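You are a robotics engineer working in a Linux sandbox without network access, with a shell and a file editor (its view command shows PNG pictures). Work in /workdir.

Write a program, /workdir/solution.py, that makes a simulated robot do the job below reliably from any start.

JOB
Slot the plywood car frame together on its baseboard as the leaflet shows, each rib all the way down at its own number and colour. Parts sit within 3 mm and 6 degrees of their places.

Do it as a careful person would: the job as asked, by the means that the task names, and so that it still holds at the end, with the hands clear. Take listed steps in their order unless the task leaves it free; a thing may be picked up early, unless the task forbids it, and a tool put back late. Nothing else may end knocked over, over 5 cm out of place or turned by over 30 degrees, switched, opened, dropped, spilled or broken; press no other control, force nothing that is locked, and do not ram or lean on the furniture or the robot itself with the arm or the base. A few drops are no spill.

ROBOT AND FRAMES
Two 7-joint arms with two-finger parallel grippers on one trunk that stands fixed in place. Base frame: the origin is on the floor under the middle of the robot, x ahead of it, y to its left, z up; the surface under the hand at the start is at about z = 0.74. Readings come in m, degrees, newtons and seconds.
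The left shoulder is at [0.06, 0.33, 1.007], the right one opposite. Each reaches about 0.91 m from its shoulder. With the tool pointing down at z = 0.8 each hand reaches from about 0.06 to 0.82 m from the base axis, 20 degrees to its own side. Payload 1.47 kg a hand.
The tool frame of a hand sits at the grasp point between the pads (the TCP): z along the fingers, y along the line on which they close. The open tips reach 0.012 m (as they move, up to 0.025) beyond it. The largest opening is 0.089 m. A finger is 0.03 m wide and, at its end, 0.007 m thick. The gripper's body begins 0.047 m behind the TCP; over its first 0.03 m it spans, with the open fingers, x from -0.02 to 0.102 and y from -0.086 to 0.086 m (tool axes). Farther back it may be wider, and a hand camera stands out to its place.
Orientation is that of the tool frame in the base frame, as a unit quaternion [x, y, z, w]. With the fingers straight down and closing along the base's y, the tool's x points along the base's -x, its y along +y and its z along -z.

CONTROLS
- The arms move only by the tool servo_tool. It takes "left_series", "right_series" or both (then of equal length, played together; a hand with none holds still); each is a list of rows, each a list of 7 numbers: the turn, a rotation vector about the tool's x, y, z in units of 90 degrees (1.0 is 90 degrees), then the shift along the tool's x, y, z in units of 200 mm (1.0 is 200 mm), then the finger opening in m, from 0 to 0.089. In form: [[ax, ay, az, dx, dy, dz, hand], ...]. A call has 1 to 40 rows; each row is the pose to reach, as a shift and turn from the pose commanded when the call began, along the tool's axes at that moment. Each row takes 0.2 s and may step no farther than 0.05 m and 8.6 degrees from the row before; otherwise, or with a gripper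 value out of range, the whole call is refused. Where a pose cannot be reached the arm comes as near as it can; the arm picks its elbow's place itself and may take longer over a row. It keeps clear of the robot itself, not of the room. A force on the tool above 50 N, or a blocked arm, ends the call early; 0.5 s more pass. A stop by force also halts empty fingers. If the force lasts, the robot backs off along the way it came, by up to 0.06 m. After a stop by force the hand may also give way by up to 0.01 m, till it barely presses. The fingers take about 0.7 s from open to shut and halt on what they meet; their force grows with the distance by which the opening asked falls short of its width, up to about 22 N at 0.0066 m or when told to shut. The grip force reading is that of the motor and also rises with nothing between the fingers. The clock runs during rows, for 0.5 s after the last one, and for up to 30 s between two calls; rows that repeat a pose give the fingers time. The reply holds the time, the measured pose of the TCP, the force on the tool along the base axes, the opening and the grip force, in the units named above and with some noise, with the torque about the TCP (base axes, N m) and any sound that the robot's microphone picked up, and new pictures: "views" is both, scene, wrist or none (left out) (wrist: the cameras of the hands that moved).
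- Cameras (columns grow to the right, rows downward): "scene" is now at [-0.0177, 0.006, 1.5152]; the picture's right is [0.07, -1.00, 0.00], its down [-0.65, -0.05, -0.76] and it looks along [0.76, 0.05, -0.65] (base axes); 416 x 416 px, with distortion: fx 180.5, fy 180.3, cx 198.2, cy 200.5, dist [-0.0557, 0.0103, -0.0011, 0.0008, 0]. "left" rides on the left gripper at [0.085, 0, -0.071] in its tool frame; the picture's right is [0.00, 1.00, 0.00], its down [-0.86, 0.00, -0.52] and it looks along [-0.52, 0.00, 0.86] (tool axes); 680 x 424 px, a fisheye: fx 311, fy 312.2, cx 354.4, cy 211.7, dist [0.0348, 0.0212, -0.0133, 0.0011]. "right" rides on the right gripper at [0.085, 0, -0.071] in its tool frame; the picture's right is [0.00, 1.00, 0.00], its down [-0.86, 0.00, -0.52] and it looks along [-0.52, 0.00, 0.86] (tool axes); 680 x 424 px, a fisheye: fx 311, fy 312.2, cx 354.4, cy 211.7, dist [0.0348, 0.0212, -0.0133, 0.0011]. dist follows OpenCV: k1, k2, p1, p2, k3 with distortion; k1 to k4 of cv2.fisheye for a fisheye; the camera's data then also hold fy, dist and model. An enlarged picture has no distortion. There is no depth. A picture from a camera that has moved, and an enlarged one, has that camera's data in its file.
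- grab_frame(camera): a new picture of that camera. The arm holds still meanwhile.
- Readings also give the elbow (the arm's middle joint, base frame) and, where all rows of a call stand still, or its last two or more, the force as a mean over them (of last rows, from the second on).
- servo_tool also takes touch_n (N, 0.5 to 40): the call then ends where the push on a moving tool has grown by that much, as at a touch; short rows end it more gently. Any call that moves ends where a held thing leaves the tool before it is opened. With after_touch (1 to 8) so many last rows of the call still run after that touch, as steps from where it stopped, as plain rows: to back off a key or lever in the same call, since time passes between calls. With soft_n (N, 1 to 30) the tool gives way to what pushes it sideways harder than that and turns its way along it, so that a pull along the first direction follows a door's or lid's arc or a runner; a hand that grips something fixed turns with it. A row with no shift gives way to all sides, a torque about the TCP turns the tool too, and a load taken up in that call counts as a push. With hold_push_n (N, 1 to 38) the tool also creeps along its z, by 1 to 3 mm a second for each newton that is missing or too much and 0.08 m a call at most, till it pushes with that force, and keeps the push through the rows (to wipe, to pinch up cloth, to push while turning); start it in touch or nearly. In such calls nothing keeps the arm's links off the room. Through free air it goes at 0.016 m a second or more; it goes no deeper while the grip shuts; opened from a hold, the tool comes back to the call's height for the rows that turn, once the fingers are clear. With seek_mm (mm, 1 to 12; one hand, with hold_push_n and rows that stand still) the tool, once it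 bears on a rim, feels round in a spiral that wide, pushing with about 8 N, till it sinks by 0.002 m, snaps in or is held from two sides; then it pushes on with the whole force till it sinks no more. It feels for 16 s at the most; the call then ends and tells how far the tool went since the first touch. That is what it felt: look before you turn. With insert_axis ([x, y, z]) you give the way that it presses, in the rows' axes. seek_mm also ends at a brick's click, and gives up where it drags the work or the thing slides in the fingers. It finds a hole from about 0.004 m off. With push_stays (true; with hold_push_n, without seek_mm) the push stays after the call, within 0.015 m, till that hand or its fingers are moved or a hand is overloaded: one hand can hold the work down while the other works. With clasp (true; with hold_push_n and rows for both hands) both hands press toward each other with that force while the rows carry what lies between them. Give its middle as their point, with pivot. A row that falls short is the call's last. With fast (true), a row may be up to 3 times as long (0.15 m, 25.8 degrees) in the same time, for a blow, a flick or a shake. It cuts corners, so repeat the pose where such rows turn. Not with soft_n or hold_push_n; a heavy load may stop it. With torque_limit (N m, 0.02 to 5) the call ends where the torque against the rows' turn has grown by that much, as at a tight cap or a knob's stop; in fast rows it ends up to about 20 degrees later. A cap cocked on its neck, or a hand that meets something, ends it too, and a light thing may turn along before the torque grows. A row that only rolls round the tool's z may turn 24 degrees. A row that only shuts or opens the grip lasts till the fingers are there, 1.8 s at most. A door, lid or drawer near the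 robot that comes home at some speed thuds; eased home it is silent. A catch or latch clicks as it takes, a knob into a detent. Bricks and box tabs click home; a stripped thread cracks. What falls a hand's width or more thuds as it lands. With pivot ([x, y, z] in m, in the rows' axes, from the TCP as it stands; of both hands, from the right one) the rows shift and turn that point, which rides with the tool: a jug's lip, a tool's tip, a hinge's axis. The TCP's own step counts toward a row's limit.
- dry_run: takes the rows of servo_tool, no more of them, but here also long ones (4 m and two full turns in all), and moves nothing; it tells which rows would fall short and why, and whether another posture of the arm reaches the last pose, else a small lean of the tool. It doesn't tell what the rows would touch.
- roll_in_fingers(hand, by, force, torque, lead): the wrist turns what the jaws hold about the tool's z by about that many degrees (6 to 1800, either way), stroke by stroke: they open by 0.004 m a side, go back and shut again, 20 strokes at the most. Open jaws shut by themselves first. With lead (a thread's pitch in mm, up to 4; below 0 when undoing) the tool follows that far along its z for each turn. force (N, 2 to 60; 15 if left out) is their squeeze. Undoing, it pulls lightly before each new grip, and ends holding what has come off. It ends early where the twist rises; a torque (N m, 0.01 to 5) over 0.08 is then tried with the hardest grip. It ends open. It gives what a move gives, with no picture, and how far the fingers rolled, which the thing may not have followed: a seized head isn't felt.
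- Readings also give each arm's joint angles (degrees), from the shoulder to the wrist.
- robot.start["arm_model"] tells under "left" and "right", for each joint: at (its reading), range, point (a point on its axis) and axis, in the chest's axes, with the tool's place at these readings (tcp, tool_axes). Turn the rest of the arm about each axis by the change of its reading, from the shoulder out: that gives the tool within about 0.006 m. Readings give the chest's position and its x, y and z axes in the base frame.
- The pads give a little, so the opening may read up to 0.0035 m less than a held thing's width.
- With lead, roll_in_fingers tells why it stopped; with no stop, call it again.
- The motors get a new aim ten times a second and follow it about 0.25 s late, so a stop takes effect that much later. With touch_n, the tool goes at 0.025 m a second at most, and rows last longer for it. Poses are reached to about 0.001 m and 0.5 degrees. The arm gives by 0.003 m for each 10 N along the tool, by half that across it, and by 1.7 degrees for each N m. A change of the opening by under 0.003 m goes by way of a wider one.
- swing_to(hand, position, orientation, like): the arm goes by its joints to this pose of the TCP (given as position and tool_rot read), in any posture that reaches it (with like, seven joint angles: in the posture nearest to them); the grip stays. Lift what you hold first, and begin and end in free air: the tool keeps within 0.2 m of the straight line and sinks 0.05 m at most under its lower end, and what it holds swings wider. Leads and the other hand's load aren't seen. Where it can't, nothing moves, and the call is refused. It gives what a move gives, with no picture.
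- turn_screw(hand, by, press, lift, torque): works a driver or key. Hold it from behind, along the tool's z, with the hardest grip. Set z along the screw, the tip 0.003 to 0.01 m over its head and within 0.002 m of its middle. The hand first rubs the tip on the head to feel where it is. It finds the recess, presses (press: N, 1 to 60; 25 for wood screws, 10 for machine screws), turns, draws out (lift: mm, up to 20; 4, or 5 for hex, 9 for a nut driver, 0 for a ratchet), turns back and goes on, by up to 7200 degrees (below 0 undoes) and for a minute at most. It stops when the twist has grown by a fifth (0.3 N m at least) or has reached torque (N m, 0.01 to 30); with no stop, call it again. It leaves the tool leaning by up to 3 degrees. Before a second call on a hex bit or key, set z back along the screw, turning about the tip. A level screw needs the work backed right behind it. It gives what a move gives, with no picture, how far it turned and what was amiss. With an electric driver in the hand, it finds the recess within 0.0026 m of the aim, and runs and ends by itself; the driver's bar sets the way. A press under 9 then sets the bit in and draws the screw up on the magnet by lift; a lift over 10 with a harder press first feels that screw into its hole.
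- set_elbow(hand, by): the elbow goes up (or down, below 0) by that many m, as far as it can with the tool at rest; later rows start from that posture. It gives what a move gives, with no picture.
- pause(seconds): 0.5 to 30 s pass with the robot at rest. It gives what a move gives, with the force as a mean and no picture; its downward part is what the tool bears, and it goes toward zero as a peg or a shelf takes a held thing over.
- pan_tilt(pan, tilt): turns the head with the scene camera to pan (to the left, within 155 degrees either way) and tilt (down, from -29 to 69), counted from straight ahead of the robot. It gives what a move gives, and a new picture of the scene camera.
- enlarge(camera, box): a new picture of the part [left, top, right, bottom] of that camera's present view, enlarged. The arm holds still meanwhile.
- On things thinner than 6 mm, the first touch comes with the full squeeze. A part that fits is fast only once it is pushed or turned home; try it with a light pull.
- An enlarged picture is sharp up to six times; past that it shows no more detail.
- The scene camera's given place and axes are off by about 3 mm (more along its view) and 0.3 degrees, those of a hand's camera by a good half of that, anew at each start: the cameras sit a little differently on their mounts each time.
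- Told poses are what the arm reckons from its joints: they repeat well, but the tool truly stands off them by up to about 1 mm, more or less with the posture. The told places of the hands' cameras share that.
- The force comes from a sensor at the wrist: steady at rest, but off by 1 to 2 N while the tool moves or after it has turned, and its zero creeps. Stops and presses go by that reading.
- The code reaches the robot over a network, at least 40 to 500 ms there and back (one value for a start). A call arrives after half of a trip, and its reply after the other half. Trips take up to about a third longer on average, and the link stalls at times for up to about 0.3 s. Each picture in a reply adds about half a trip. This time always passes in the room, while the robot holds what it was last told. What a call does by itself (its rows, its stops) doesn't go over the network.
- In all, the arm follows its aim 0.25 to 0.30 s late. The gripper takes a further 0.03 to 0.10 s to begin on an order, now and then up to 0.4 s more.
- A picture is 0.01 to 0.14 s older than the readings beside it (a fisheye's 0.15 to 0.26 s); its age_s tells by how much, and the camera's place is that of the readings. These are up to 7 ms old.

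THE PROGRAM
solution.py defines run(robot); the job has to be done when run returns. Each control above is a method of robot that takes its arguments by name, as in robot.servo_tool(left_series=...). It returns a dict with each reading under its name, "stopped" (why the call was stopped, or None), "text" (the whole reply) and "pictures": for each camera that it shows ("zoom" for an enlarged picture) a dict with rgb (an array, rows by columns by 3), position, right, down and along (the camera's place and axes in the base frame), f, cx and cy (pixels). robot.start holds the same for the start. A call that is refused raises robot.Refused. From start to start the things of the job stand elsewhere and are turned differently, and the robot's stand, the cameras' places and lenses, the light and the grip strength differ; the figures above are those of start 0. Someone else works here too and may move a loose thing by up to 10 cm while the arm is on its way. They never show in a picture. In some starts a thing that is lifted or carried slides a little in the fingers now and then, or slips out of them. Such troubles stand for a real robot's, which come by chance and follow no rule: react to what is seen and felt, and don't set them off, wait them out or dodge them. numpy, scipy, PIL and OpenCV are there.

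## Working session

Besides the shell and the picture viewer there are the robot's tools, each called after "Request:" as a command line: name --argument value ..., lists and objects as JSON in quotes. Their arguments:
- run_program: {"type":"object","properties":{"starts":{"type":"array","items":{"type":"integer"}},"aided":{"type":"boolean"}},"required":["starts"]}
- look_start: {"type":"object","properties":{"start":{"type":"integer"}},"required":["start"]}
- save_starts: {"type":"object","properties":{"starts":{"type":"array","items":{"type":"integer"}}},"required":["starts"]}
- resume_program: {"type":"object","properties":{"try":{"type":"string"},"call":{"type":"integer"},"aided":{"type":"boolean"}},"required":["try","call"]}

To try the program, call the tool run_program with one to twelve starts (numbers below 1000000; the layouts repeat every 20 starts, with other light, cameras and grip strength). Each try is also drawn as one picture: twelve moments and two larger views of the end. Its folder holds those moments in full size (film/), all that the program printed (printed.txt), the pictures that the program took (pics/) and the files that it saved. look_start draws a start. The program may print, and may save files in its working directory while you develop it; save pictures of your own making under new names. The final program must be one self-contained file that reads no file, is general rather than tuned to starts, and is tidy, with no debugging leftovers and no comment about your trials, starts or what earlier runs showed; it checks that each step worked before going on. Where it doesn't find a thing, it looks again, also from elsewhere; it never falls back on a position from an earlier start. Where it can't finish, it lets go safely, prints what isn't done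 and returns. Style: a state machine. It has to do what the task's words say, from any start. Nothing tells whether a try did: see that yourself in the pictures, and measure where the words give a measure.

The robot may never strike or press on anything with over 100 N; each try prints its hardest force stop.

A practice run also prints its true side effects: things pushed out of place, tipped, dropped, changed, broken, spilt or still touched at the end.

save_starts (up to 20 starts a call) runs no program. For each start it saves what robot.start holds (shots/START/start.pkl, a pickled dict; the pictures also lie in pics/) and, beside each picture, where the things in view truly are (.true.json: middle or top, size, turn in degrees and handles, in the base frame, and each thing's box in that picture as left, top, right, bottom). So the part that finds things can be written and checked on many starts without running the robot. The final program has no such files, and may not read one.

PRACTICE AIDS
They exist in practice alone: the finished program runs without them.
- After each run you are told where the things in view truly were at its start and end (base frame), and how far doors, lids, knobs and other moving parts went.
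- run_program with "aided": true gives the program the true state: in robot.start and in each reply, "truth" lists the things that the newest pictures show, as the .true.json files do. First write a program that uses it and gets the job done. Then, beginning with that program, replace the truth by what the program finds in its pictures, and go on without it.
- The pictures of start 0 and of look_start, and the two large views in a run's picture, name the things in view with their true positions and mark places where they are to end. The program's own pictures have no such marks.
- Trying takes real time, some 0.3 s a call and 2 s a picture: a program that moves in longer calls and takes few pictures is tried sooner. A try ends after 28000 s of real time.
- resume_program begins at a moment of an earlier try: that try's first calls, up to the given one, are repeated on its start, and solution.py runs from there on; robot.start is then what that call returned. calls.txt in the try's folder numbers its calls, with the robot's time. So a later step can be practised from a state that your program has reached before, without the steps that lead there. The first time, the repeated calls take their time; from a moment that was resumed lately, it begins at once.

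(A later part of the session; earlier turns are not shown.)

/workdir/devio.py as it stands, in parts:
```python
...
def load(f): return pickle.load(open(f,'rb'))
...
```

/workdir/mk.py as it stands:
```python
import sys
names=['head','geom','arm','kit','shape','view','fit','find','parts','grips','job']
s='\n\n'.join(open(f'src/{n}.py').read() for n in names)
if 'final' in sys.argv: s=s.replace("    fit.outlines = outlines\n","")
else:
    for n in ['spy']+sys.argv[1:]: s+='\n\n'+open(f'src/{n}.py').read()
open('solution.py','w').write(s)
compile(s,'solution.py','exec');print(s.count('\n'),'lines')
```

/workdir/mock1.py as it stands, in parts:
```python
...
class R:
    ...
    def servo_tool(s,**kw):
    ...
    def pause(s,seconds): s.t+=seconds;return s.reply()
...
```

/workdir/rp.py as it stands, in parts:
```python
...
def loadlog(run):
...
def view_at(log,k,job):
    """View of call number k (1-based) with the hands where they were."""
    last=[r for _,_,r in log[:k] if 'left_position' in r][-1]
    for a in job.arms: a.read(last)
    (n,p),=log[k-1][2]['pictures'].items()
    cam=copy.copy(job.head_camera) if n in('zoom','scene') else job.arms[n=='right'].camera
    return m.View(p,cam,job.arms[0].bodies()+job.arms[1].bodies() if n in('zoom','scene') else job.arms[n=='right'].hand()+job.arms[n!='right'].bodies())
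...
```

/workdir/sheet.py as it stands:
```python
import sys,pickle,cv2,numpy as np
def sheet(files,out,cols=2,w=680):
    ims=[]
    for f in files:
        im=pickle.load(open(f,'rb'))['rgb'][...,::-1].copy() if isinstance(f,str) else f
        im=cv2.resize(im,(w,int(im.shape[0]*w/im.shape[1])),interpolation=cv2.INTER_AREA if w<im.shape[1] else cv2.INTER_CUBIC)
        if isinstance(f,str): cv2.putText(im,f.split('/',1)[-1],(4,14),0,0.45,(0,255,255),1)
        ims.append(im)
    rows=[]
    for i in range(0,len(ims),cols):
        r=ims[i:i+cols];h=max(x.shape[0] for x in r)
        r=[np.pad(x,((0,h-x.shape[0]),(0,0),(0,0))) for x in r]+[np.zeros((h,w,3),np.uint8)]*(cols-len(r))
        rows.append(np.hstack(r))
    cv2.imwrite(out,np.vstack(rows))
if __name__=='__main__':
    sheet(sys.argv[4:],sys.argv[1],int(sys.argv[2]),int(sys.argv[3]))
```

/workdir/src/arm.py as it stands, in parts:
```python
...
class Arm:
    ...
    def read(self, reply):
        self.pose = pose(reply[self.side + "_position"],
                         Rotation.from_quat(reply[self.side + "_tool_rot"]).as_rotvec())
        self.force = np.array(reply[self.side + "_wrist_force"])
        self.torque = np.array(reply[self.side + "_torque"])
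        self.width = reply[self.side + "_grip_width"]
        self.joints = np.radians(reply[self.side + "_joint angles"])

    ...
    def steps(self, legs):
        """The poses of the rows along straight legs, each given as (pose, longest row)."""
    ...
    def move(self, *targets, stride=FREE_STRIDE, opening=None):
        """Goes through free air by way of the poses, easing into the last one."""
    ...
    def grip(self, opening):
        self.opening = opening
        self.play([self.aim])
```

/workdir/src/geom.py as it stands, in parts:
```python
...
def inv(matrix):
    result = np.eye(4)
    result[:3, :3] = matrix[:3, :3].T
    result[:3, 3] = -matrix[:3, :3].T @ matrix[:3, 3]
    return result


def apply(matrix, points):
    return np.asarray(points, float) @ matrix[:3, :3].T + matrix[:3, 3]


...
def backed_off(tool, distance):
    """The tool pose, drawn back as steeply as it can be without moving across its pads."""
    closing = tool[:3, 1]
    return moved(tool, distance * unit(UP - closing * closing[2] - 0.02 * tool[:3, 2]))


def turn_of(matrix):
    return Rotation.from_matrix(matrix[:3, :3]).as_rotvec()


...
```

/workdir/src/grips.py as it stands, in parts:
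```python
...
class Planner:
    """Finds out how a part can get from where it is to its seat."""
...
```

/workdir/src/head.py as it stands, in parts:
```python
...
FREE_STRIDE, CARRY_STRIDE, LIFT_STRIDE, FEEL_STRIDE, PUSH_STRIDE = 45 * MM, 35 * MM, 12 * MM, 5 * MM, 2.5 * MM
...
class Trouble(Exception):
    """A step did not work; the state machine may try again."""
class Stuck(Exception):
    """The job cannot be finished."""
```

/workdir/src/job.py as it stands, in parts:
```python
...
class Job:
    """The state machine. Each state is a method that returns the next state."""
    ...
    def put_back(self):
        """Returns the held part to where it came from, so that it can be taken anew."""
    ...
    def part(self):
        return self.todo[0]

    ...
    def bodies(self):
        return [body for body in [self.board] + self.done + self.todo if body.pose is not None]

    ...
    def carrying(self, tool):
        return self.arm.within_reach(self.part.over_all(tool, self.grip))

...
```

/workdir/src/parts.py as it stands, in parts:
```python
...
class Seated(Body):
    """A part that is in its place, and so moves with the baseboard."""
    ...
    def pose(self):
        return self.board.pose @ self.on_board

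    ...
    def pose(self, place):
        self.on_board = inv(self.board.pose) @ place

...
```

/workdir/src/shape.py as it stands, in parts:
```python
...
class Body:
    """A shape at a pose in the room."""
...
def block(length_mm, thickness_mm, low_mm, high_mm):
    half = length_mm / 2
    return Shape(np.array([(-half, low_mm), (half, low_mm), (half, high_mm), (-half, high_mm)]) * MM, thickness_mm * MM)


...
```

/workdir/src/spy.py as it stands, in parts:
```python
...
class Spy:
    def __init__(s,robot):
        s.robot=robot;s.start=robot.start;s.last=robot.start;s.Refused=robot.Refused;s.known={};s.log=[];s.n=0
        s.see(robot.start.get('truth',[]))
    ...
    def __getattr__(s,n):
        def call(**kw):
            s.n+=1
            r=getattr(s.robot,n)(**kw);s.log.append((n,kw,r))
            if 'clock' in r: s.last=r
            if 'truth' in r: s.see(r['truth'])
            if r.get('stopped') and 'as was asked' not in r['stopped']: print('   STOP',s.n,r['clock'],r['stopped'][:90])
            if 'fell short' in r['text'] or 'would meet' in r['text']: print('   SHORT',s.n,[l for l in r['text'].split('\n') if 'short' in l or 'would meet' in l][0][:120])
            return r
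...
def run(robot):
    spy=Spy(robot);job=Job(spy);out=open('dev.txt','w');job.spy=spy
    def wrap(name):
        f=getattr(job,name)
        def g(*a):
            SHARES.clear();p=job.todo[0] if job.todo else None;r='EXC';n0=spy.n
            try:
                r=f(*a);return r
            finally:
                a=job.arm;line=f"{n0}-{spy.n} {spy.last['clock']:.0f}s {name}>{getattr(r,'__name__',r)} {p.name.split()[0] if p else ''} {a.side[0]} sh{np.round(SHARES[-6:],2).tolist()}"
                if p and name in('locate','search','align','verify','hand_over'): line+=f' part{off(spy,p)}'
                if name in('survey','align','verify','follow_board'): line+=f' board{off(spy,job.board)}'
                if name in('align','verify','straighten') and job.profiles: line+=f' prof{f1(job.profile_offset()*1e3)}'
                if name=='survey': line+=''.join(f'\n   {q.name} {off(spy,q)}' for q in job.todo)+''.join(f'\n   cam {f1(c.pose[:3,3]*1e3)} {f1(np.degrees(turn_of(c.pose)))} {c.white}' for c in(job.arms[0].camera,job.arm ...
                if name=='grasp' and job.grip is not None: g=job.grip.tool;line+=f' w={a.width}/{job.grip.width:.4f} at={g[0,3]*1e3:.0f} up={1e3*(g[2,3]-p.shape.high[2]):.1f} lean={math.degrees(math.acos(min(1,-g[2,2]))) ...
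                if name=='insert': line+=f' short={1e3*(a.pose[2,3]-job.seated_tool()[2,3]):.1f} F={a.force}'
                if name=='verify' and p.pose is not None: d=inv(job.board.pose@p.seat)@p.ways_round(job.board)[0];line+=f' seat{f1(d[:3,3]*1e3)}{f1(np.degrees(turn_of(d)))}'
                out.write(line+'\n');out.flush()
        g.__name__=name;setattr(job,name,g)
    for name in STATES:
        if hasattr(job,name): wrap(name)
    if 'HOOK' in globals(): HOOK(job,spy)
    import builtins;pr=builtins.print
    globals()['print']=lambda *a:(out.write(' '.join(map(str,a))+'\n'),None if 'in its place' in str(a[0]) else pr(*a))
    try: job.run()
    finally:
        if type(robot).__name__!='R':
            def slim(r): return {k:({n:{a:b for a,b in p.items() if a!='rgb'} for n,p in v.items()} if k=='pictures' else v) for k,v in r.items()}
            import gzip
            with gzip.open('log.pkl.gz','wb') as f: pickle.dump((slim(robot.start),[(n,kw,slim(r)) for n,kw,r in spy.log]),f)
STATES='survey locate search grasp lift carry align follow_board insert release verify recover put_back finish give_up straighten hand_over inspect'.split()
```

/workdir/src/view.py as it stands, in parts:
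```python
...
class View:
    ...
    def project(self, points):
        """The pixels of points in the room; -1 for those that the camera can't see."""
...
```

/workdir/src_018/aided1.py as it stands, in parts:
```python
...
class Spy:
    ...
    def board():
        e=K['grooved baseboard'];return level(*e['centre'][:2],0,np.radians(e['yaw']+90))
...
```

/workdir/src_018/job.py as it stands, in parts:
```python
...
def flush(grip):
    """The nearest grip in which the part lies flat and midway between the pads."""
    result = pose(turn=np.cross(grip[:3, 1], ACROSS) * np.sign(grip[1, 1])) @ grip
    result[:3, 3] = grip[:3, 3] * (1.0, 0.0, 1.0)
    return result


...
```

```bash
cd /workdir && python - <<'EOF'
def sub(f,a,b,n=1):
    s=open(f).read();assert s.count(a)>=1,(f,a);open(f,'w').write(s.replace(a,b) if n==0 else s.replace(a,b,n))
sub('src/spy.py',"s.log=[];s.n=0","s.log=[];s.n=0;s.notes=[]")
sub('src/spy.py',"                out.write(line+'\\n');out.flush()","                out.write(line+'\\n');out.flush()\n                spy.notes.append(dict(n0=n0,n=spy.n,state=name,next=getattr(r,'__name__',r),part=p and p.name,arm=a.side,board=job.board.pose,todo={q.name:q.pose for q in job.todo+job.__dict__.get('left',[])},done={q.part.name:q.on_board for q in job.done},holders=[h.pose for h in job.holders],cams=[(c.pose,c.white) for c in(job.arms[0].camera,job.arms[1].camera,job.head_camera)],truth=dict(spy.known),grip=job.grip and job.grip.tool))")
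sub('src/spy.py',"            import gzip\n","            import gzip\n            with gzip.open('notes.pkl.gz','wb') as f: pickle.dump(spy.notes,f)\n")
sub('src/spy.py',"None if 'in its place' in str(a[0]) else pr(*a))","None if 'in its place' in str(a[0]) or 'HOOK' in globals() and 'frame' not in str(a[0]) and 'RESULT' not in str(a[0]) else pr(*a))")
sub('src/spy.py',"g=job.grip.tool;line+=f' w={a.width}/{job.grip.width:.4f} at={g[0,3]*1e3:.0f} up={1e3*(g[2,3]-p.shape.high[2]):.1f} lean={math.degrees(math.acos(min(1,-g[2,2]))):.0f}'","G=job.grip.tool;line+=f' w={a.width}/{job.grip.width:.4f} at={G[0,3]*1e3:.0f} up={1e3*(G[2,3]-p.shape.high[2]):.1f} lean={math.degrees(math.acos(min(1,-G[2,2]))):.0f}'")
EOF
cat > src/drop.py <<'EOF'
DROP_PROFILES=0.35;DROP_RIBS=1.0;DIRECT_ONLY=True
def HOOK(job,spy):
    rng=np.random.default_rng(int(spy.start['pictures']['left']['rgb'].sum()))
    chosen={p.name for p in job.todo if rng.random()<(DROP_RIBS if isinstance(p,Rib) else DROP_PROFILES)};res=[];job.left=[]
    lift0=job.lift
    def lift():
        p,arm=job.part,job.arm
        if p.name not in chosen or job.relay or job.tries>1: return lift0()
        chosen.discard(p.name);out=backed_off(arm.aim,.014);top=job.carrying(out)
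        if rng.random()<.5:
            poses=arm.steps([(out,LIFT_STRIDE),(top,LIFT_STRIDE)]);k=int(rng.integers(5,len(poses)));poses=(poses+[poses[-1]]*3)[:k+3]
        else:
            arm.move(out,top,stride=LIFT_STRIDE);seat=job.board.pose@p.seat@job.grip.tool
            poses=arm.steps([(job.carrying(seat),CARRY_STRIDE)]);k=int(rng.integers(0,4));poses=(poses+[poses[-1]]*3)[:k+3]
        back=inv(arm.aim)
        rows=[[*(turn_of(back@q)/(math.pi/2)).tolist(),*((back@q)[:3,3]/.2).tolist(),0.0 if i<k else .012] for i,q in enumerate(poses)]
        r=spy.servo_tool(**{arm.side+'_series':rows});arm.read(r);arm.aim=arm.pose.copy();arm.opening=0.0;spy.pause(seconds=1)
        res.append(p.name[:3]);raise Trouble('DROPPED')
    lift.__name__='lift';job.lift=lift
    if DIRECT_ONLY: Planner.relayed=lambda *a:None;job.look_everywhere=lambda:(_ for _ in()).throw(Stuck('not found'))
    B=Job.bodies.fget;Job.bodies=property(lambda s:B(s)+[q for q in s.left if q.pose is not None])
    O=Job.profile_offset;Job.profile_offset=lambda s:O(s) if s.profiles else np.zeros(3)
    def run():
        state=job.survey
        while state is not None:
            try: state=state()
            except (Trouble,spy.Refused) as t: print(f'Trouble: {t}.');state=job.recover
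            except Stuck as t:
                print(f'SKIP {job.part.name}: {t}');res.append('X'+job.part.name[:3]+':'+str(t)[-22:][:9].strip())
                try:
                    if job.holding: job.put_back()
                except (Trouble,spy.Refused): job.holding=False
                job.left.append(job.todo.pop(0));job.tries=job.misses=0;state=job.locate if job.todo else job.finish
        print('RESULT',*res)
    job.run=run
EOF
sed -i "s/if r.get('stopped') and 'as was asked' not in r\['stopped'\]: print('   STOP',s.n,r\['clock'\],r\['stopped'\]\[:90\])/if r.get('stopped') and 'as was asked' not in r['stopped']: print('   STOP',s.n,r['clock'],r['stopped'][11:70])/" src/spy.py
python mk.py drop && python mock1.py 6 2>&1 | tail -3 | cut -c1-200
```

```text
1673 lines
RESULT red ora yel gre tea blu pur bla
[['first', 'l', 'at=-0', 'up=-7.3', 'lean=5'], ['second', 'r', 'at=0', 'up=-7.3', 'lean=5'], ['red', 'l', 'at=0', 'up=14.0', 'lean=5']]
6 0.55 0.005 t 359 calls 320
```

Request:
run_program --starts '[0,1,2,3,5,6,8,9,10,11]' --aided true

```text
start 0: the program ran to its end; ended at 783 s after 501 calls; force stops 0; side effects: none; picture: runs/020_start0/film.png
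truly, at the start (base frame, m): side profile middle [0.753, 0.295, 0.803], turned -90.0 degrees; side profile middle [0.753, -0.085, 0.803], turned -90.0 degrees; red taped rib middle [0.635, 0.395, 0.775], turned 0.0 degrees; orange taped rib middle [0.635, -0.23, 0.78], turned 0.0 degrees; yellow taped rib middle [0.635, -0.14, 0.784], turned 0.0 degrees; green taped rib middle [0.635, 0.485, 0.796], turned 0.0 degrees; teal taped rib middle [0.635, -0.185, 0.8], turned 0.0 degrees; blue taped rib middle [0.635, 0.35, 0.797], turned 0.0 degrees; purple taped rib middle [0.635, -0.275, 0.789], turned 0.0 degrees; black taped rib middle [0.635, 0.44, 0.784], turned 0.0 degrees; grooved baseboard middle [0.6, 0.105, 0.762], turned -90.0 degrees; frame board middle [0.635, 0.105, 0.752], turned -90.0 degrees
truly, at the end (base frame, m): side profile middle [0.566, 0.105, 0.815], turned -90.0 degrees; side profile middle [0.634, 0.105, 0.815], turned -90.0 degrees; red taped rib middle [0.636, 0.412, 0.767], turned 0.0 degrees; orange taped rib middle [0.626, -0.15, 0.781], turned 0.0 degrees; yellow taped rib middle [0.635, -0.14, 0.784], turned 0.0 degrees; green taped rib middle [0.648, 0.451, 0.792], turned 0.0 degrees; teal taped rib middle [0.623, -0.09, 0.784], turned 5.0 degrees; blue taped rib middle [0.601, 0.165, 0.817], turned 0.0 degrees; purple taped rib middle [0.6, 0.205, 0.809], turned 0.0 degrees; black taped rib middle [0.635, 0.436, 0.784], turned 0.0 degrees; grooved baseboard middle [0.6, 0.105, 0.762], turned -90.0 degrees; frame board middle [0.635, 0.105, 0.752], turned -90.0 degrees
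The frame is complete.
RESULT fir red Xred:not found ora Xora:get at t Xyel:get at t gre Xgre:many trie tea Xtea:an get at pur Xbla:n get at

start 1: the program ran to its end; ended at 665 s after 439 calls; force stops 0; side effects: none; picture: runs/020_start1/film.png
truly, at the start (base frame, m): side profile middle [0.603, 0.345, 0.803], turned -90.0 degrees; side profile middle [0.603, -0.035, 0.803], turned -90.0 degrees; red taped rib middle [0.485, 0.445, 0.775], turned 0.0 degrees; orange taped rib middle [0.485, -0.18, 0.78], turned 0.0 degrees; yellow taped rib middle [0.485, -0.09, 0.784], turned 0.0 degrees; green taped rib middle [0.485, 0.535, 0.796], turned 0.0 degrees; teal taped rib middle [0.485, -0.135, 0.8], turned 0.0 degrees; blue taped rib middle [0.485, 0.4, 0.797], turned 0.0 degrees; purple taped rib middle [0.485, -0.225, 0.789], turned 0.0 degrees; black taped rib middle [0.485, 0.49, 0.784], turned 0.0 degrees; grooved baseboard middle [0.45, 0.155, 0.762], turned -90.0 degrees; frame board middle [0.485, 0.155, 0.752], turned -90.0 degrees; frame leaflet middle [0.774, 0.248, 0.873], turned -91.0 degrees
truly, at the end (base frame, m): side profile middle [0.416, 0.155, 0.815], turned -90.0 degrees; side profile middle [0.484, 0.155, 0.815], turned -90.0 degrees; red taped rib middle [0.478, 0.36, 0.767], turned 0.0 degrees; orange taped rib middle [0.484, -0.135, 0.767], turned 0.0 degrees; yellow taped rib middle [0.485, -0.09, 0.784], turned 2.0 degrees; green taped rib middle [0.45, 0.135, 0.816], turned 0.0 degrees; teal taped rib middle [0.482, -0.039, 0.784], turned 0.0 degrees; blue taped rib middle [0.45, 0.215, 0.817], turned 0.0 degrees; purple taped rib middle [0.45, 0.255, 0.809], turned 0.0 degrees; black taped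 rib middle [0.45, 0.295, 0.804], turned 0.0 degrees; frame leaflet middle [0.774, 0.248, 0.873], turned -91.0 degrees; grooved baseboard middle [0.45, 0.155, 0.762], turned -90.0 degrees; frame board middle [0.485, 0.155, 0.752], turned -90.0 degrees
The frame is complete.
RESULT sec red Xred:can get a ora Xora:not found Xyel:get at t gre tea Xtea:an get at blu pur bla

start 2: the program ran to its end; ended at 957 s after 503 calls; force stops 0; side effects: none; picture: runs/020_start2/film.png
truly, at the start (base frame, m): side profile middle [0.703, 0.345, 0.803], turned -90.0 degrees; side profile middle [0.703, -0.035, 0.803], turned -90.0 degrees; red taped rib middle [0.585, 0.445, 0.775], turned 0.0 degrees; orange taped rib middle [0.585, -0.18, 0.78], turned 0.0 degrees; yellow taped rib middle [0.585, -0.09, 0.784], turned 0.0 degrees; green taped rib middle [0.585, 0.535, 0.796], turned 0.0 degrees; teal taped rib middle [0.585, -0.135, 0.8], turned 0.0 degrees; blue taped rib middle [0.585, 0.4, 0.797], turned 0.0 degrees; purple taped rib middle [0.585, -0.225, 0.789], turned 0.0 degrees; black taped rib middle [0.585, 0.49, 0.784], turned 0.0 degrees; grooved baseboard middle [0.55, 0.155, 0.762], turned -90.0 degrees; frame board middle [0.585, 0.155, 0.752], turned -90.0 degrees
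truly, at the end (base frame, m): side profile middle [0.516, 0.155, 0.815], turned -90.0 degrees; side profile middle [0.584, 0.155, 0.815], turned -90.0 degrees; red taped rib middle [0.55, 0.015, 0.795], turned 0.0 degrees; orange taped rib middle [0.55, 0.055, 0.8], turned 0.0 degrees; yellow taped rib middle [0.574, -0.068, 0.764], turned 0.0 degrees; green taped rib middle [0.551, 0.135, 0.816], turned 0.0 degrees; teal taped rib middle [0.542, -0.17, 0.763], turned -26.0 degrees; blue taped rib middle [0.551, 0.215, 0.817], turned 0.0 degrees; purple taped rib middle [0.554, -0.149, 0.805], turned -2.0 degrees; black taped rib middle [0.55, 0.295, 0.804], turned 0.0 degrees; grooved baseboard middle [0.55, 0.155, 0.762], turned -90.0 degrees; frame board middle [0.585, 0.155, 0.752], turned -90.0 degrees
The frame is complete.
RESULT fir sec red ora yel Xyel:not found gre tea Xtea:not found blu pur Xpur:get at t bla

start 3: the program ran to its end; ended at 610 s after 395 calls; force stops 0; side effects: none; picture: runs/020_start3/film.png
truly, at the start (base frame, m): side profile middle [0.703, 0.195, 0.803], turned -90.0 degrees; side profile middle [0.703, -0.185, 0.803], turned -90.0 degrees; red taped rib middle [0.585, 0.295, 0.775], turned 0.0 degrees; orange taped rib middle [0.585, -0.33, 0.78], turned 0.0 degrees; yellow taped rib middle [0.585, -0.24, 0.784], turned 0.0 degrees; green taped rib middle [0.585, 0.385, 0.796], turned 0.0 degrees; teal taped rib middle [0.585, -0.285, 0.8], turned 0.0 degrees; blue taped rib middle [0.585, 0.25, 0.797], turned 0.0 degrees; purple taped rib middle [0.585, -0.375, 0.789], turned 0.0 degrees; black taped rib middle [0.585, 0.34, 0.784], turned 0.0 degrees; grooved baseboard middle [0.55,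 0.005, 0.762], turned -90.0 degrees; frame board middle [0.585, 0.005, 0.752], turned -90.0 degrees
truly, at the end (base frame, m): side profile middle [0.516, 0.005, 0.815], turned -90.0 degrees; side profile middle [0.584, 0.005, 0.815], turned -90.0 degrees; red taped rib middle [0.586, 0.313, 0.767], turned -1.0 degrees; orange taped rib middle [0.538, -0.243, 0.787], turned 2.0 degrees; yellow taped rib middle [0.585, -0.236, 0.784], turned 0.0 degrees; green taped rib middle [0.551, -0.015, 0.816], turned 0.0 degrees; teal taped rib middle [0.573, -0.181, 0.787], turned -5.0 degrees; blue taped rib middle [0.551, 0.065, 0.817], turned 0.0 degrees; purple taped rib middle [0.591, -0.283, 0.771], turned 0.0 degrees; black taped rib middle [0.576, 0.249, 0.767], turned -5.0 degrees; grooved baseboard middle [0.55, 0.005, 0.762], turned -90.0 degrees; frame board middle [0.585, 0.005, 0.752], turned -90.0 degrees
The frame is complete.
RESULT sec red Xred:not found ora Xora:get at t Xyel:get at t gre tea Xtea:an get at blu pur Xpur:get at t bla Xbla:n get at

start 5: the program ran to its end; ended at 594 s after 403 calls; force stops 0; side effects: none; picture: runs/020_start5/film.png
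truly, at the start (base frame, m): side profile middle [0.753, 0.245, 0.803], turned -90.0 degrees; side profile middle [0.753, -0.135, 0.803], turned -90.0 degrees; red taped rib middle [0.635, 0.345, 0.775], turned 0.0 degrees; orange taped rib middle [0.635, -0.28, 0.78], turned 0.0 degrees; yellow taped rib middle [0.635, -0.19, 0.784], turned 0.0 degrees; green taped rib middle [0.635, 0.435, 0.796], turned 0.0 degrees; teal taped rib middle [0.635, -0.235, 0.8], turned 0.0 degrees; blue taped rib middle [0.635, 0.3, 0.797], turned 0.0 degrees; purple taped rib middle [0.635, -0.325, 0.789], turned 0.0 degrees; black taped rib middle [0.635, 0.39, 0.784], turned 0.0 degrees; grooved baseboard middle [0.6, 0.055, 0.762], turned -90.0 degrees; frame board middle [0.635, 0.055, 0.752], turned -90.0 degrees
truly, at the end (base frame, m): side profile middle [0.56, 0.056, 0.815], turned -90.0 degrees; side profile middle [0.695, -0.048, 0.773], turned -89.0 degrees; red taped rib middle [0.632, 0.326, 0.767], turned 0.0 degrees; orange taped rib middle [0.594, -0.045, 0.81], turned 0.0 degrees; yellow taped rib middle [0.618, -0.171, 0.766], turned -3.0 degrees; green taped rib middle [0.634, 0.485, 0.755], turned 1.0 degrees; teal taped rib middle [0.598, -0.152, 0.775], turned 22.0 degrees; blue taped rib middle [0.629, 0.232, 0.775], turned -2.0 degrees; purple taped rib middle [0.635, -0.325, 0.789], turned 0.0 degrees; black taped rib middle [0.635, 0.39, 0.784], turned 0.0 degrees; grooved baseboard middle [0.6, 0.055, 0.762], turned -90.0 degrees; frame board middle [0.635, 0.055, 0.752], turned -90.0 degrees
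The frame is complete.
RESULT sec Xsec:not found red Xred:not found ora Xora:many trie yel Xyel:get at t gre Xgre:not found tea Xtea:an get at blu Xblu:not found Xpur:get at t Xbla:n get at

start 6: the program ran to its end; ended at 740 s after 529 calls; force stops 0; side effects: none; picture: runs/020_start6/film.png
truly, at the start (base frame, m): side profile middle [0.703, 0.195, 0.803], turned -90.0 degrees; side profile middle [0.703, -0.185, 0.803], turned -90.0 degrees; red taped rib middle [0.585, 0.295, 0.775], turned 0.0 degrees; orange taped rib middle [0.585, -0.33, 0.78], turned 0.0 degrees; yellow taped rib middle [0.585, -0.24, 0.784], turned 0.0 degrees; green taped rib middle [0.585, 0.385, 0.796], turned 0.0 degrees; teal taped rib middle [0.585, -0.285, 0.8], turned 0.0 degrees; blue taped rib middle [0.585, 0.25, 0.797], turned 0.0 degrees; purple taped rib middle [0.585, -0.375, 0.789], turned 0.0 degrees; black taped rib middle [0.585, 0.34, 0.784], turned 0.0 degrees; grooved baseboard middle [0.55, 0.005, 0.762], turned -90.0 degrees; frame board middle [0.585, 0.005, 0.752], turned -90.0 degrees
truly, at the end (base frame, m): side profile middle [0.516, 0.005, 0.815], turned -90.0 degrees; side profile middle [0.584, 0.006, 0.815], turned -90.0 degrees; red taped rib middle [0.551, -0.135, 0.795], turned 0.0 degrees; orange taped rib middle [0.551, -0.095, 0.8], turned 0.0 degrees; yellow taped rib middle [0.572, -0.105, 0.829], turned -1.0 degrees; green taped rib middle [0.583, 0.351, 0.792], turned 0.0 degrees; teal taped rib middle [0.57, -0.201, 0.784], turned -1.0 degrees; blue taped rib middle [0.551, 0.065, 0.817], turned 0.0 degrees; purple taped rib middle [0.568, -0.237, 0.773], turned -8.0 degrees; black taped rib middle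 [0.585, 0.336, 0.784], turned 0.0 degrees; grooved baseboard middle [0.55, 0.005, 0.762], turned -90.0 degrees; frame board middle [0.585, 0.005, 0.752], turned -90.0 degrees
The frame is complete.
RESULT red ora yel Xyel:not found gre Xgre:many trie tea Xtea:an get at blu pur Xpur:get at t Xbla:n get at

start 8: the program ran to its end; ended at 851 s after 448 calls; force stops 0; side effects: none; picture: runs/020_start8/film.png
truly, at the start (base frame, m): side profile middle [0.603, 0.245, 0.803], turned -90.0 degrees; side profile middle [0.603, -0.135, 0.803], turned -90.0 degrees; red taped rib middle [0.485, 0.345, 0.775], turned 0.0 degrees; orange taped rib middle [0.485, -0.28, 0.78], turned 0.0 degrees; yellow taped rib middle [0.485, -0.19, 0.784], turned 0.0 degrees; green taped rib middle [0.485, 0.435, 0.796], turned 0.0 degrees; teal taped rib middle [0.485, -0.235, 0.8], turned 0.0 degrees; blue taped rib middle [0.485, 0.3, 0.797], turned 0.0 degrees; purple taped rib middle [0.485, -0.325, 0.789], turned 0.0 degrees; black taped rib middle [0.485, 0.39, 0.784], turned 0.0 degrees; grooved baseboard middle [0.45, 0.055, 0.762], turned -90.0 degrees; frame board middle [0.485, 0.055, 0.752], turned -90.0 degrees; frame leaflet middle [0.834, 0.09, 0.873], turned -94.0 degrees
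truly, at the end (base frame, m): side profile middle [0.416, 0.055, 0.815], turned -90.0 degrees; side profile middle [0.484, 0.055, 0.815], turned -90.0 degrees; red taped rib middle [0.45, -0.085, 0.795], turned 0.0 degrees; orange taped rib middle [0.5, -0.318, 0.767], turned -2.0 degrees; yellow taped rib middle [0.45, -0.005, 0.804], turned 0.0 degrees; green taped rib middle [0.474, 0.308, 0.795], turned 0.0 degrees; teal taped rib middle [0.451, 0.075, 0.82], turned 0.0 degrees; blue taped rib middle [0.485, 0.295, 0.797], turned 0.0 degrees; purple taped rib middle [0.45, 0.155, 0.809], turned 0.0 degrees; black taped rib middle [0.45, 0.195, 0.804], turned 0.0 degrees; grooved baseboard middle [0.45, 0.055, 0.762], turned -90.0 degrees; frame board middle [0.485, 0.055, 0.752], turned -90.0 degrees
The frame is complete.
RESULT fir red ora Xora:get at t yel gre Xgre:n get at tea Xblu:an get at pur bla

start 9: the program ran to its end; ended at 642 s after 397 calls; force stops 0; side effects: none; picture: runs/020_start9/film.png
truly, at the start (base frame, m): side profile middle [0.653, 0.245, 0.803], turned -90.0 degrees; side profile middle [0.653, -0.135, 0.803], turned -90.0 degrees; red taped rib middle [0.535, 0.345, 0.775], turned 0.0 degrees; orange taped rib middle [0.535, -0.28, 0.78], turned 0.0 degrees; yellow taped rib middle [0.535, -0.19, 0.784], turned 0.0 degrees; green taped rib middle [0.535, 0.435, 0.796], turned 0.0 degrees; teal taped rib middle [0.535, -0.235, 0.8], turned 0.0 degrees; blue taped rib middle [0.535, 0.3, 0.797], turned 0.0 degrees; purple taped rib middle [0.535, -0.325, 0.789], turned 0.0 degrees; black taped rib middle [0.535, 0.39, 0.784], turned 0.0 degrees; grooved baseboard middle [0.5, 0.055, 0.762],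 turned -90.0 degrees; frame board middle [0.535, 0.055, 0.752], turned -90.0 degrees
truly, at the end (base frame, m): side profile middle [0.466, 0.056, 0.815], turned -90.0 degrees; side profile middle [0.534, 0.056, 0.815], turned -90.0 degrees; red taped rib middle [0.527, 0.232, 0.795], turned -1.0 degrees; orange taped rib middle [0.524, -0.206, 0.78], turned 0.0 degrees; yellow taped rib middle [0.535, -0.194, 0.784], turned 0.0 degrees; green taped rib middle [0.527, 0.491, 0.751], turned 0.0 degrees; teal taped rib middle [0.5, 0.075, 0.82], turned 0.0 degrees; blue taped rib middle [0.501, 0.116, 0.817], turned 0.0 degrees; purple taped rib middle [0.501, 0.156, 0.809], turned 0.0 degrees; black taped rib middle [0.531, 0.418, 0.767], turned 12.0 degrees; grooved baseboard middle [0.5, 0.055, 0.762], turned -90.0 degrees; frame board middle [0.535, 0.055, 0.752], turned -90.0 degrees; frame leaflet middle [0.814, 0.119, 0.873], turned -93.0 degrees
The frame is complete.
RESULT sec red Xred:can get a ora Xora:get at t Xyel:get at t gre Xgre:not found tea blu pur bla Xbla:not found

start 10: the program ran to its end; ended at 869 s after 457 calls; force stops 0; side effects: none; picture: runs/020_start10/film.png
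truly, at the start (base frame, m): side profile middle [0.703, 0.145, 0.803], turned -90.0 degrees; side profile middle [0.703, -0.235, 0.803], turned -90.0 degrees; red taped rib middle [0.585, 0.245, 0.775], turned 0.0 degrees; orange taped rib middle [0.585, -0.38, 0.78], turned 0.0 degrees; yellow taped rib middle [0.585, -0.29, 0.784], turned 0.0 degrees; green taped rib middle [0.585, 0.335, 0.796], turned 0.0 degrees; teal taped rib middle [0.585, -0.335, 0.8], turned 0.0 degrees; blue taped rib middle [0.585, 0.2, 0.797], turned 0.0 degrees; purple taped rib middle [0.585, -0.425, 0.789], turned 0.0 degrees; black taped rib middle [0.585, 0.29, 0.784], turned 0.0 degrees; grooved baseboard middle [0.55, -0.045, 0.762], turned -90.0 degrees; frame board middle [0.585, -0.045, 0.752], turned -90.0 degrees
truly, at the end (base frame, m): side profile middle [0.645, 0.098, 0.773], turned -90.0 degrees; side profile middle [0.584, -0.045, 0.815], turned -90.0 degrees; red taped rib middle [0.549, 0.243, 0.764], turned -3.0 degrees; orange taped rib middle [0.55, -0.145, 0.8], turned 0.0 degrees; yellow taped rib middle [0.55, -0.105, 0.804], turned 0.0 degrees; green taped rib middle [0.55, -0.065, 0.816], turned 0.0 degrees; teal taped rib middle [0.55, -0.025, 0.82], turned 0.0 degrees; blue taped rib middle [0.411, 0.215, 0.75], turned 117.0 degrees; purple taped rib middle [0.549, 0.055, 0.81], turned 0.0 degrees; black taped rib middle [0.559, 0.22, 0.769], turned -12.0 degrees; grooved baseboard middle [0.55, -0.045, 0.762], turned -90.0 degrees; frame board middle [0.585, -0.045, 0.752], turned -90.0 degrees
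The frame is complete.
RESULT fir Xfir:not found red Xred:can get a ora yel gre tea blu Xblu:not found pur bla Xbla:n get at

start 11: the program ran to its end; ended at 900 s after 501 calls; force stops 0; side effects: none; picture: runs/020_start11/film.png
truly, at the start (base frame, m): side profile middle [0.703, 0.195, 0.803], turned -90.0 degrees; side profile middle [0.703, -0.185, 0.803], turned -90.0 degrees; red taped rib middle [0.585, 0.295, 0.775], turned 0.0 degrees; orange taped rib middle [0.585, -0.33, 0.78], turned 0.0 degrees; yellow taped rib middle [0.585, -0.24, 0.784], turned 0.0 degrees; green taped rib middle [0.585, 0.385, 0.796], turned 0.0 degrees; teal taped rib middle [0.585, -0.285, 0.8], turned 0.0 degrees; blue taped rib middle [0.585, 0.25, 0.797], turned 0.0 degrees; purple taped rib middle [0.585, -0.375, 0.789], turned 0.0 degrees; black taped rib middle [0.585, 0.34, 0.784], turned 0.0 degrees; grooved baseboard middle [0.55, 0.005, 0.762], turned -90.0 degrees; frame board middle [0.585, 0.005, 0.752], turned -90.0 degrees
truly, at the end (base frame, m): side profile middle [0.516, 0.005, 0.815], turned -90.0 degrees; side profile middle [0.584, 0.006, 0.815], turned -90.0 degrees; red taped rib middle [0.551, -0.135, 0.795], turned 0.0 degrees; orange taped rib middle [0.551, -0.095, 0.8], turned 0.0 degrees; yellow taped rib middle [0.55, -0.055, 0.804], turned 0.0 degrees; green taped rib middle [0.55, -0.015, 0.816], turned 1.0 degrees; teal taped rib middle [0.574, -0.176, 0.789], turned -3.0 degrees; blue taped rib middle [0.55, 0.065, 0.817], turned 0.0 degrees; purple taped rib middle [0.55, 0.106, 0.809], turned 0.0 degrees; black taped rib middle [0.55, 0.145, 0.804], turned 1.0 degrees; grooved baseboard middle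 [0.55, 0.005, 0.762], turned -90.0 degrees; frame board middle [0.585, 0.005, 0.752], turned -90.0 degrees
The frame is complete.
RESULT red ora yel gre tea Xtea:an get at blu pur bla
```

```bash
cd /workdir && cat > ds.py <<'EOF'
"""dataset of drops"""
from rp import *
import gzip,glob
def notes(run): return pickle.load(gzip.open(f'/workdir/runs/{run}/notes.pkl.gz'))
def tru(n,name):
    if 'profile' not in name: return n['truth'][name]
    P=n['truth']['prof'];b=n['board'][:3,3]
    home=[b+(.153,.19,.03),b+(.153,-.19,.03),b+(-.034,0,.043)]
    return max(P,key=lambda e:np.linalg.norm(e['centre']-home[1 if name[0]=='f' else 2]))
def drops(prefix):
    for d in sorted(glob.glob(f'/workdir/runs/{prefix}*'),key=lambda d:(d.split('_')[0],int(d.split('start')[1]))):
        run=os.path.basename(d);N=notes(run);seen=set()
        for i,n in enumerate(N):
            if n['state']=='search' and N[i-1]['state']=='recover' and n['part'] not in seen:
                seen.add(n['part']);yield run,N,i
if __name__=='__main__':
    last=None
    for run,N,i in drops(sys.argv[1]):
        n=N[i];e=tru(n,n['part']);b=n['board'][:3,3];c=(np.array(e['centre'])-b*(1,1,0)-(0,0,.752))*1e3
        ok=any(n['part'] in x['done'] for x in N)
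        if run!=last: print('\n'+run[9:],end=': ');last=run
        print(f"{n['part'][:3]} {c[0]:.0f},{c[1]:.0f},{c[2]:.0f} t{e['tilt']} {'' if n['next']=='locate' else 'NF'}{'ok' if ok else ''}",end=' | ')
EOF
python ds.py 020
```

```text
0: fir 104,190,44 t34 ok | red 36,308,15 t90 NF | ora 26,-256,29 t9  | gre 48,343,42 t25  | tea 23,-196,32 t51  | blu 26,250,45 t8 ok | pur 36,-381,37 t0 ok | 
1: sec 152,-189,51 t0 ok | red 27,206,15 t59  | ora 33,-299,28 t21 NF | gre 34,381,44 t0 ok | tea 31,-194,32 t51  | blu 33,245,45 t0 ok | pur 35,-377,38 t6 ok | bla 35,335,32 t0 ok | 
2: fir 153,189,51 t0 ok | sec 154,-191,51 t0 ok | red 30,290,23 t0 ok | ora 35,-336,28 t0 ok | yel 24,-224,12 t74 NF | gre 39,379,44 t0 ok | tea -2,-327,24 t75 NF | blu 20,168,65 t0 ok | pur 5,-306,54 t8  | bla 38,330,32 t8 ok | 
3: sec 154,-190,51 t0 ok | red 37,309,15 t90 NF | ora -10,-252,36 t8  | gre 35,381,44 t0 ok | tea 24,-185,35 t47  | blu 37,246,45 t0 ok | pur 47,-380,37 t0  | bla 27,244,15 t90  | 
5: sec 90,-101,23 t69 NF | red 33,273,15 t90 NF | ora 37,-333,28 t0  | yel 23,-220,21 t101  | gre 36,430,3 t106 NF | tea 0,-207,23 t90  | blu 31,177,23 t90 NF | 
6: sec 34,1,63 t0 ok | red 35,289,23 t0 ok | ora 35,-337,28 t0 ok | yel 12,-137,99 t1  | gre 33,343,41 t25  | tea 20,-207,32 t64  | blu 36,244,45 t0 ok | pur 19,-244,21 t64  | 
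8: fir 119,154,51 t0 ok | red 36,291,23 t0 ok | ora 51,-363,26 t32  | yel 35,-244,32 t0 ok | gre 24,255,43 t16  | tea 21,-163,68 t11 ok | pur 32,-383,55 t0 ok | bla 34,336,32 t0 ok | 
9: sec 154,-186,51 t0 ok | red 27,178,43 t0  | ora 24,-260,28 t0  | gre 27,436,-1 t100 NF | tea 1,-227,40 t37 ok | blu 37,245,45 t0 ok | pur 39,-376,38 t6 ok | bla 31,363,15 t90 NF | 
10: fir 93,143,40 t49 NF | red 28,273,15 t90  | ora 37,-333,28 t0 ok | yel 34,-245,32 t0 ok | gre -13,256,56 t17 ok | tea 44,-292,48 t0 ok | blu -138,259,-2 t101 NF | pur 36,-380,37 t0 ok | bla 8,264,17 t99  | 
11: red 33,291,23 t0 ok | ora 34,-339,29 t8 ok | yel 42,-245,32 t0 ok | gre 35,380,44 t0 ok | tea 25,-182,37 t43  | blu 31,244,45 t0 ok | pur 36,-381,37 t0 ok | bla -4,218,32 t0 ok | 
```

```bash
cd /workdir && cat >> ds.py <<'EOF'
def rebuild(run,N,i,st=None):
    """job as it was before note i"""
    n=N[i-1];r=R.__new__(R);r.start=st;j=m.Job(r)
    for c,(p,w) in zip((j.arms[0].camera,j.arms[1].camera,j.head_camera),n['cams']): c.pose,c.white=p,w
    j.board.pose=n['board'];j.holders=[m.Body(m.block(*m.HOLDER_MM),p) for p in n['holders']];todo=[]
    for p in j.todo:
        if p.name in n['done']: j.done.append(m.Seated(p,j.board));j.done[-1].on_board=n['done'][p.name]
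        else: p.pose=n['todo'][p.name];todo.append(p)
    j.todo=sorted(todo,key=lambda p:p.name!=N[i]['part']);j.take_turn=lambda a:(setattr(j,'arm',a),a)[1]
    return j
def case(run,N,i,cache={}):
    if run not in cache: cache.clear();cache[run]=loadlog(run)
    st,log=cache[run];j=rebuild(run,N,i,st);n=N[i]
    ks=[k+1 for k in range(n['n0'],n['n']) if log[k][2].get('pictures')]
    return j,[view_at(log,k,j) for k in ks],tru(n,n['part'])
def err(p,e,pose=None):
    P=p.pose if pose is None else pose
    return np.linalg.norm(m.apply(P,p.shape.middle)-e['centre'])*1e3,abs(np.degrees(np.arccos(np.clip(P[2,2],-1,1)))-e['tilt'])
EOF
sed -i "s/^if __name__=='__main__':/def table():/" ds.py && echo "if __name__=='__main__': table()" >> ds.py
python - <<'EOF'
from ds import *
ims=[]
for run,N,i in drops('020'):
    if N[i]['next']!='locate':
        j,V,e=case(run,N,i);best=max(V,key=lambda v:-np.linalg.norm(v.project(np.array([e['centre']]))[0]-(340,150)))
        for v in (V[0],V[3]):
            c=v.project(np.array([e['centre']]))[0];im=cv2.getRectSubPix(v.data['rgb'][...,::-1].copy(),(300,240),tuple(map(float,np.clip(c,(150,120),(530,304)))))
            cv2.putText(im,run[9:]+N[i]['part'][:3],(3,14),0,.5,(0,255,255),1);ims.append(im)
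sheet(ims,'v/a.png',6,260)
EOF
```

```text
(no output)
```

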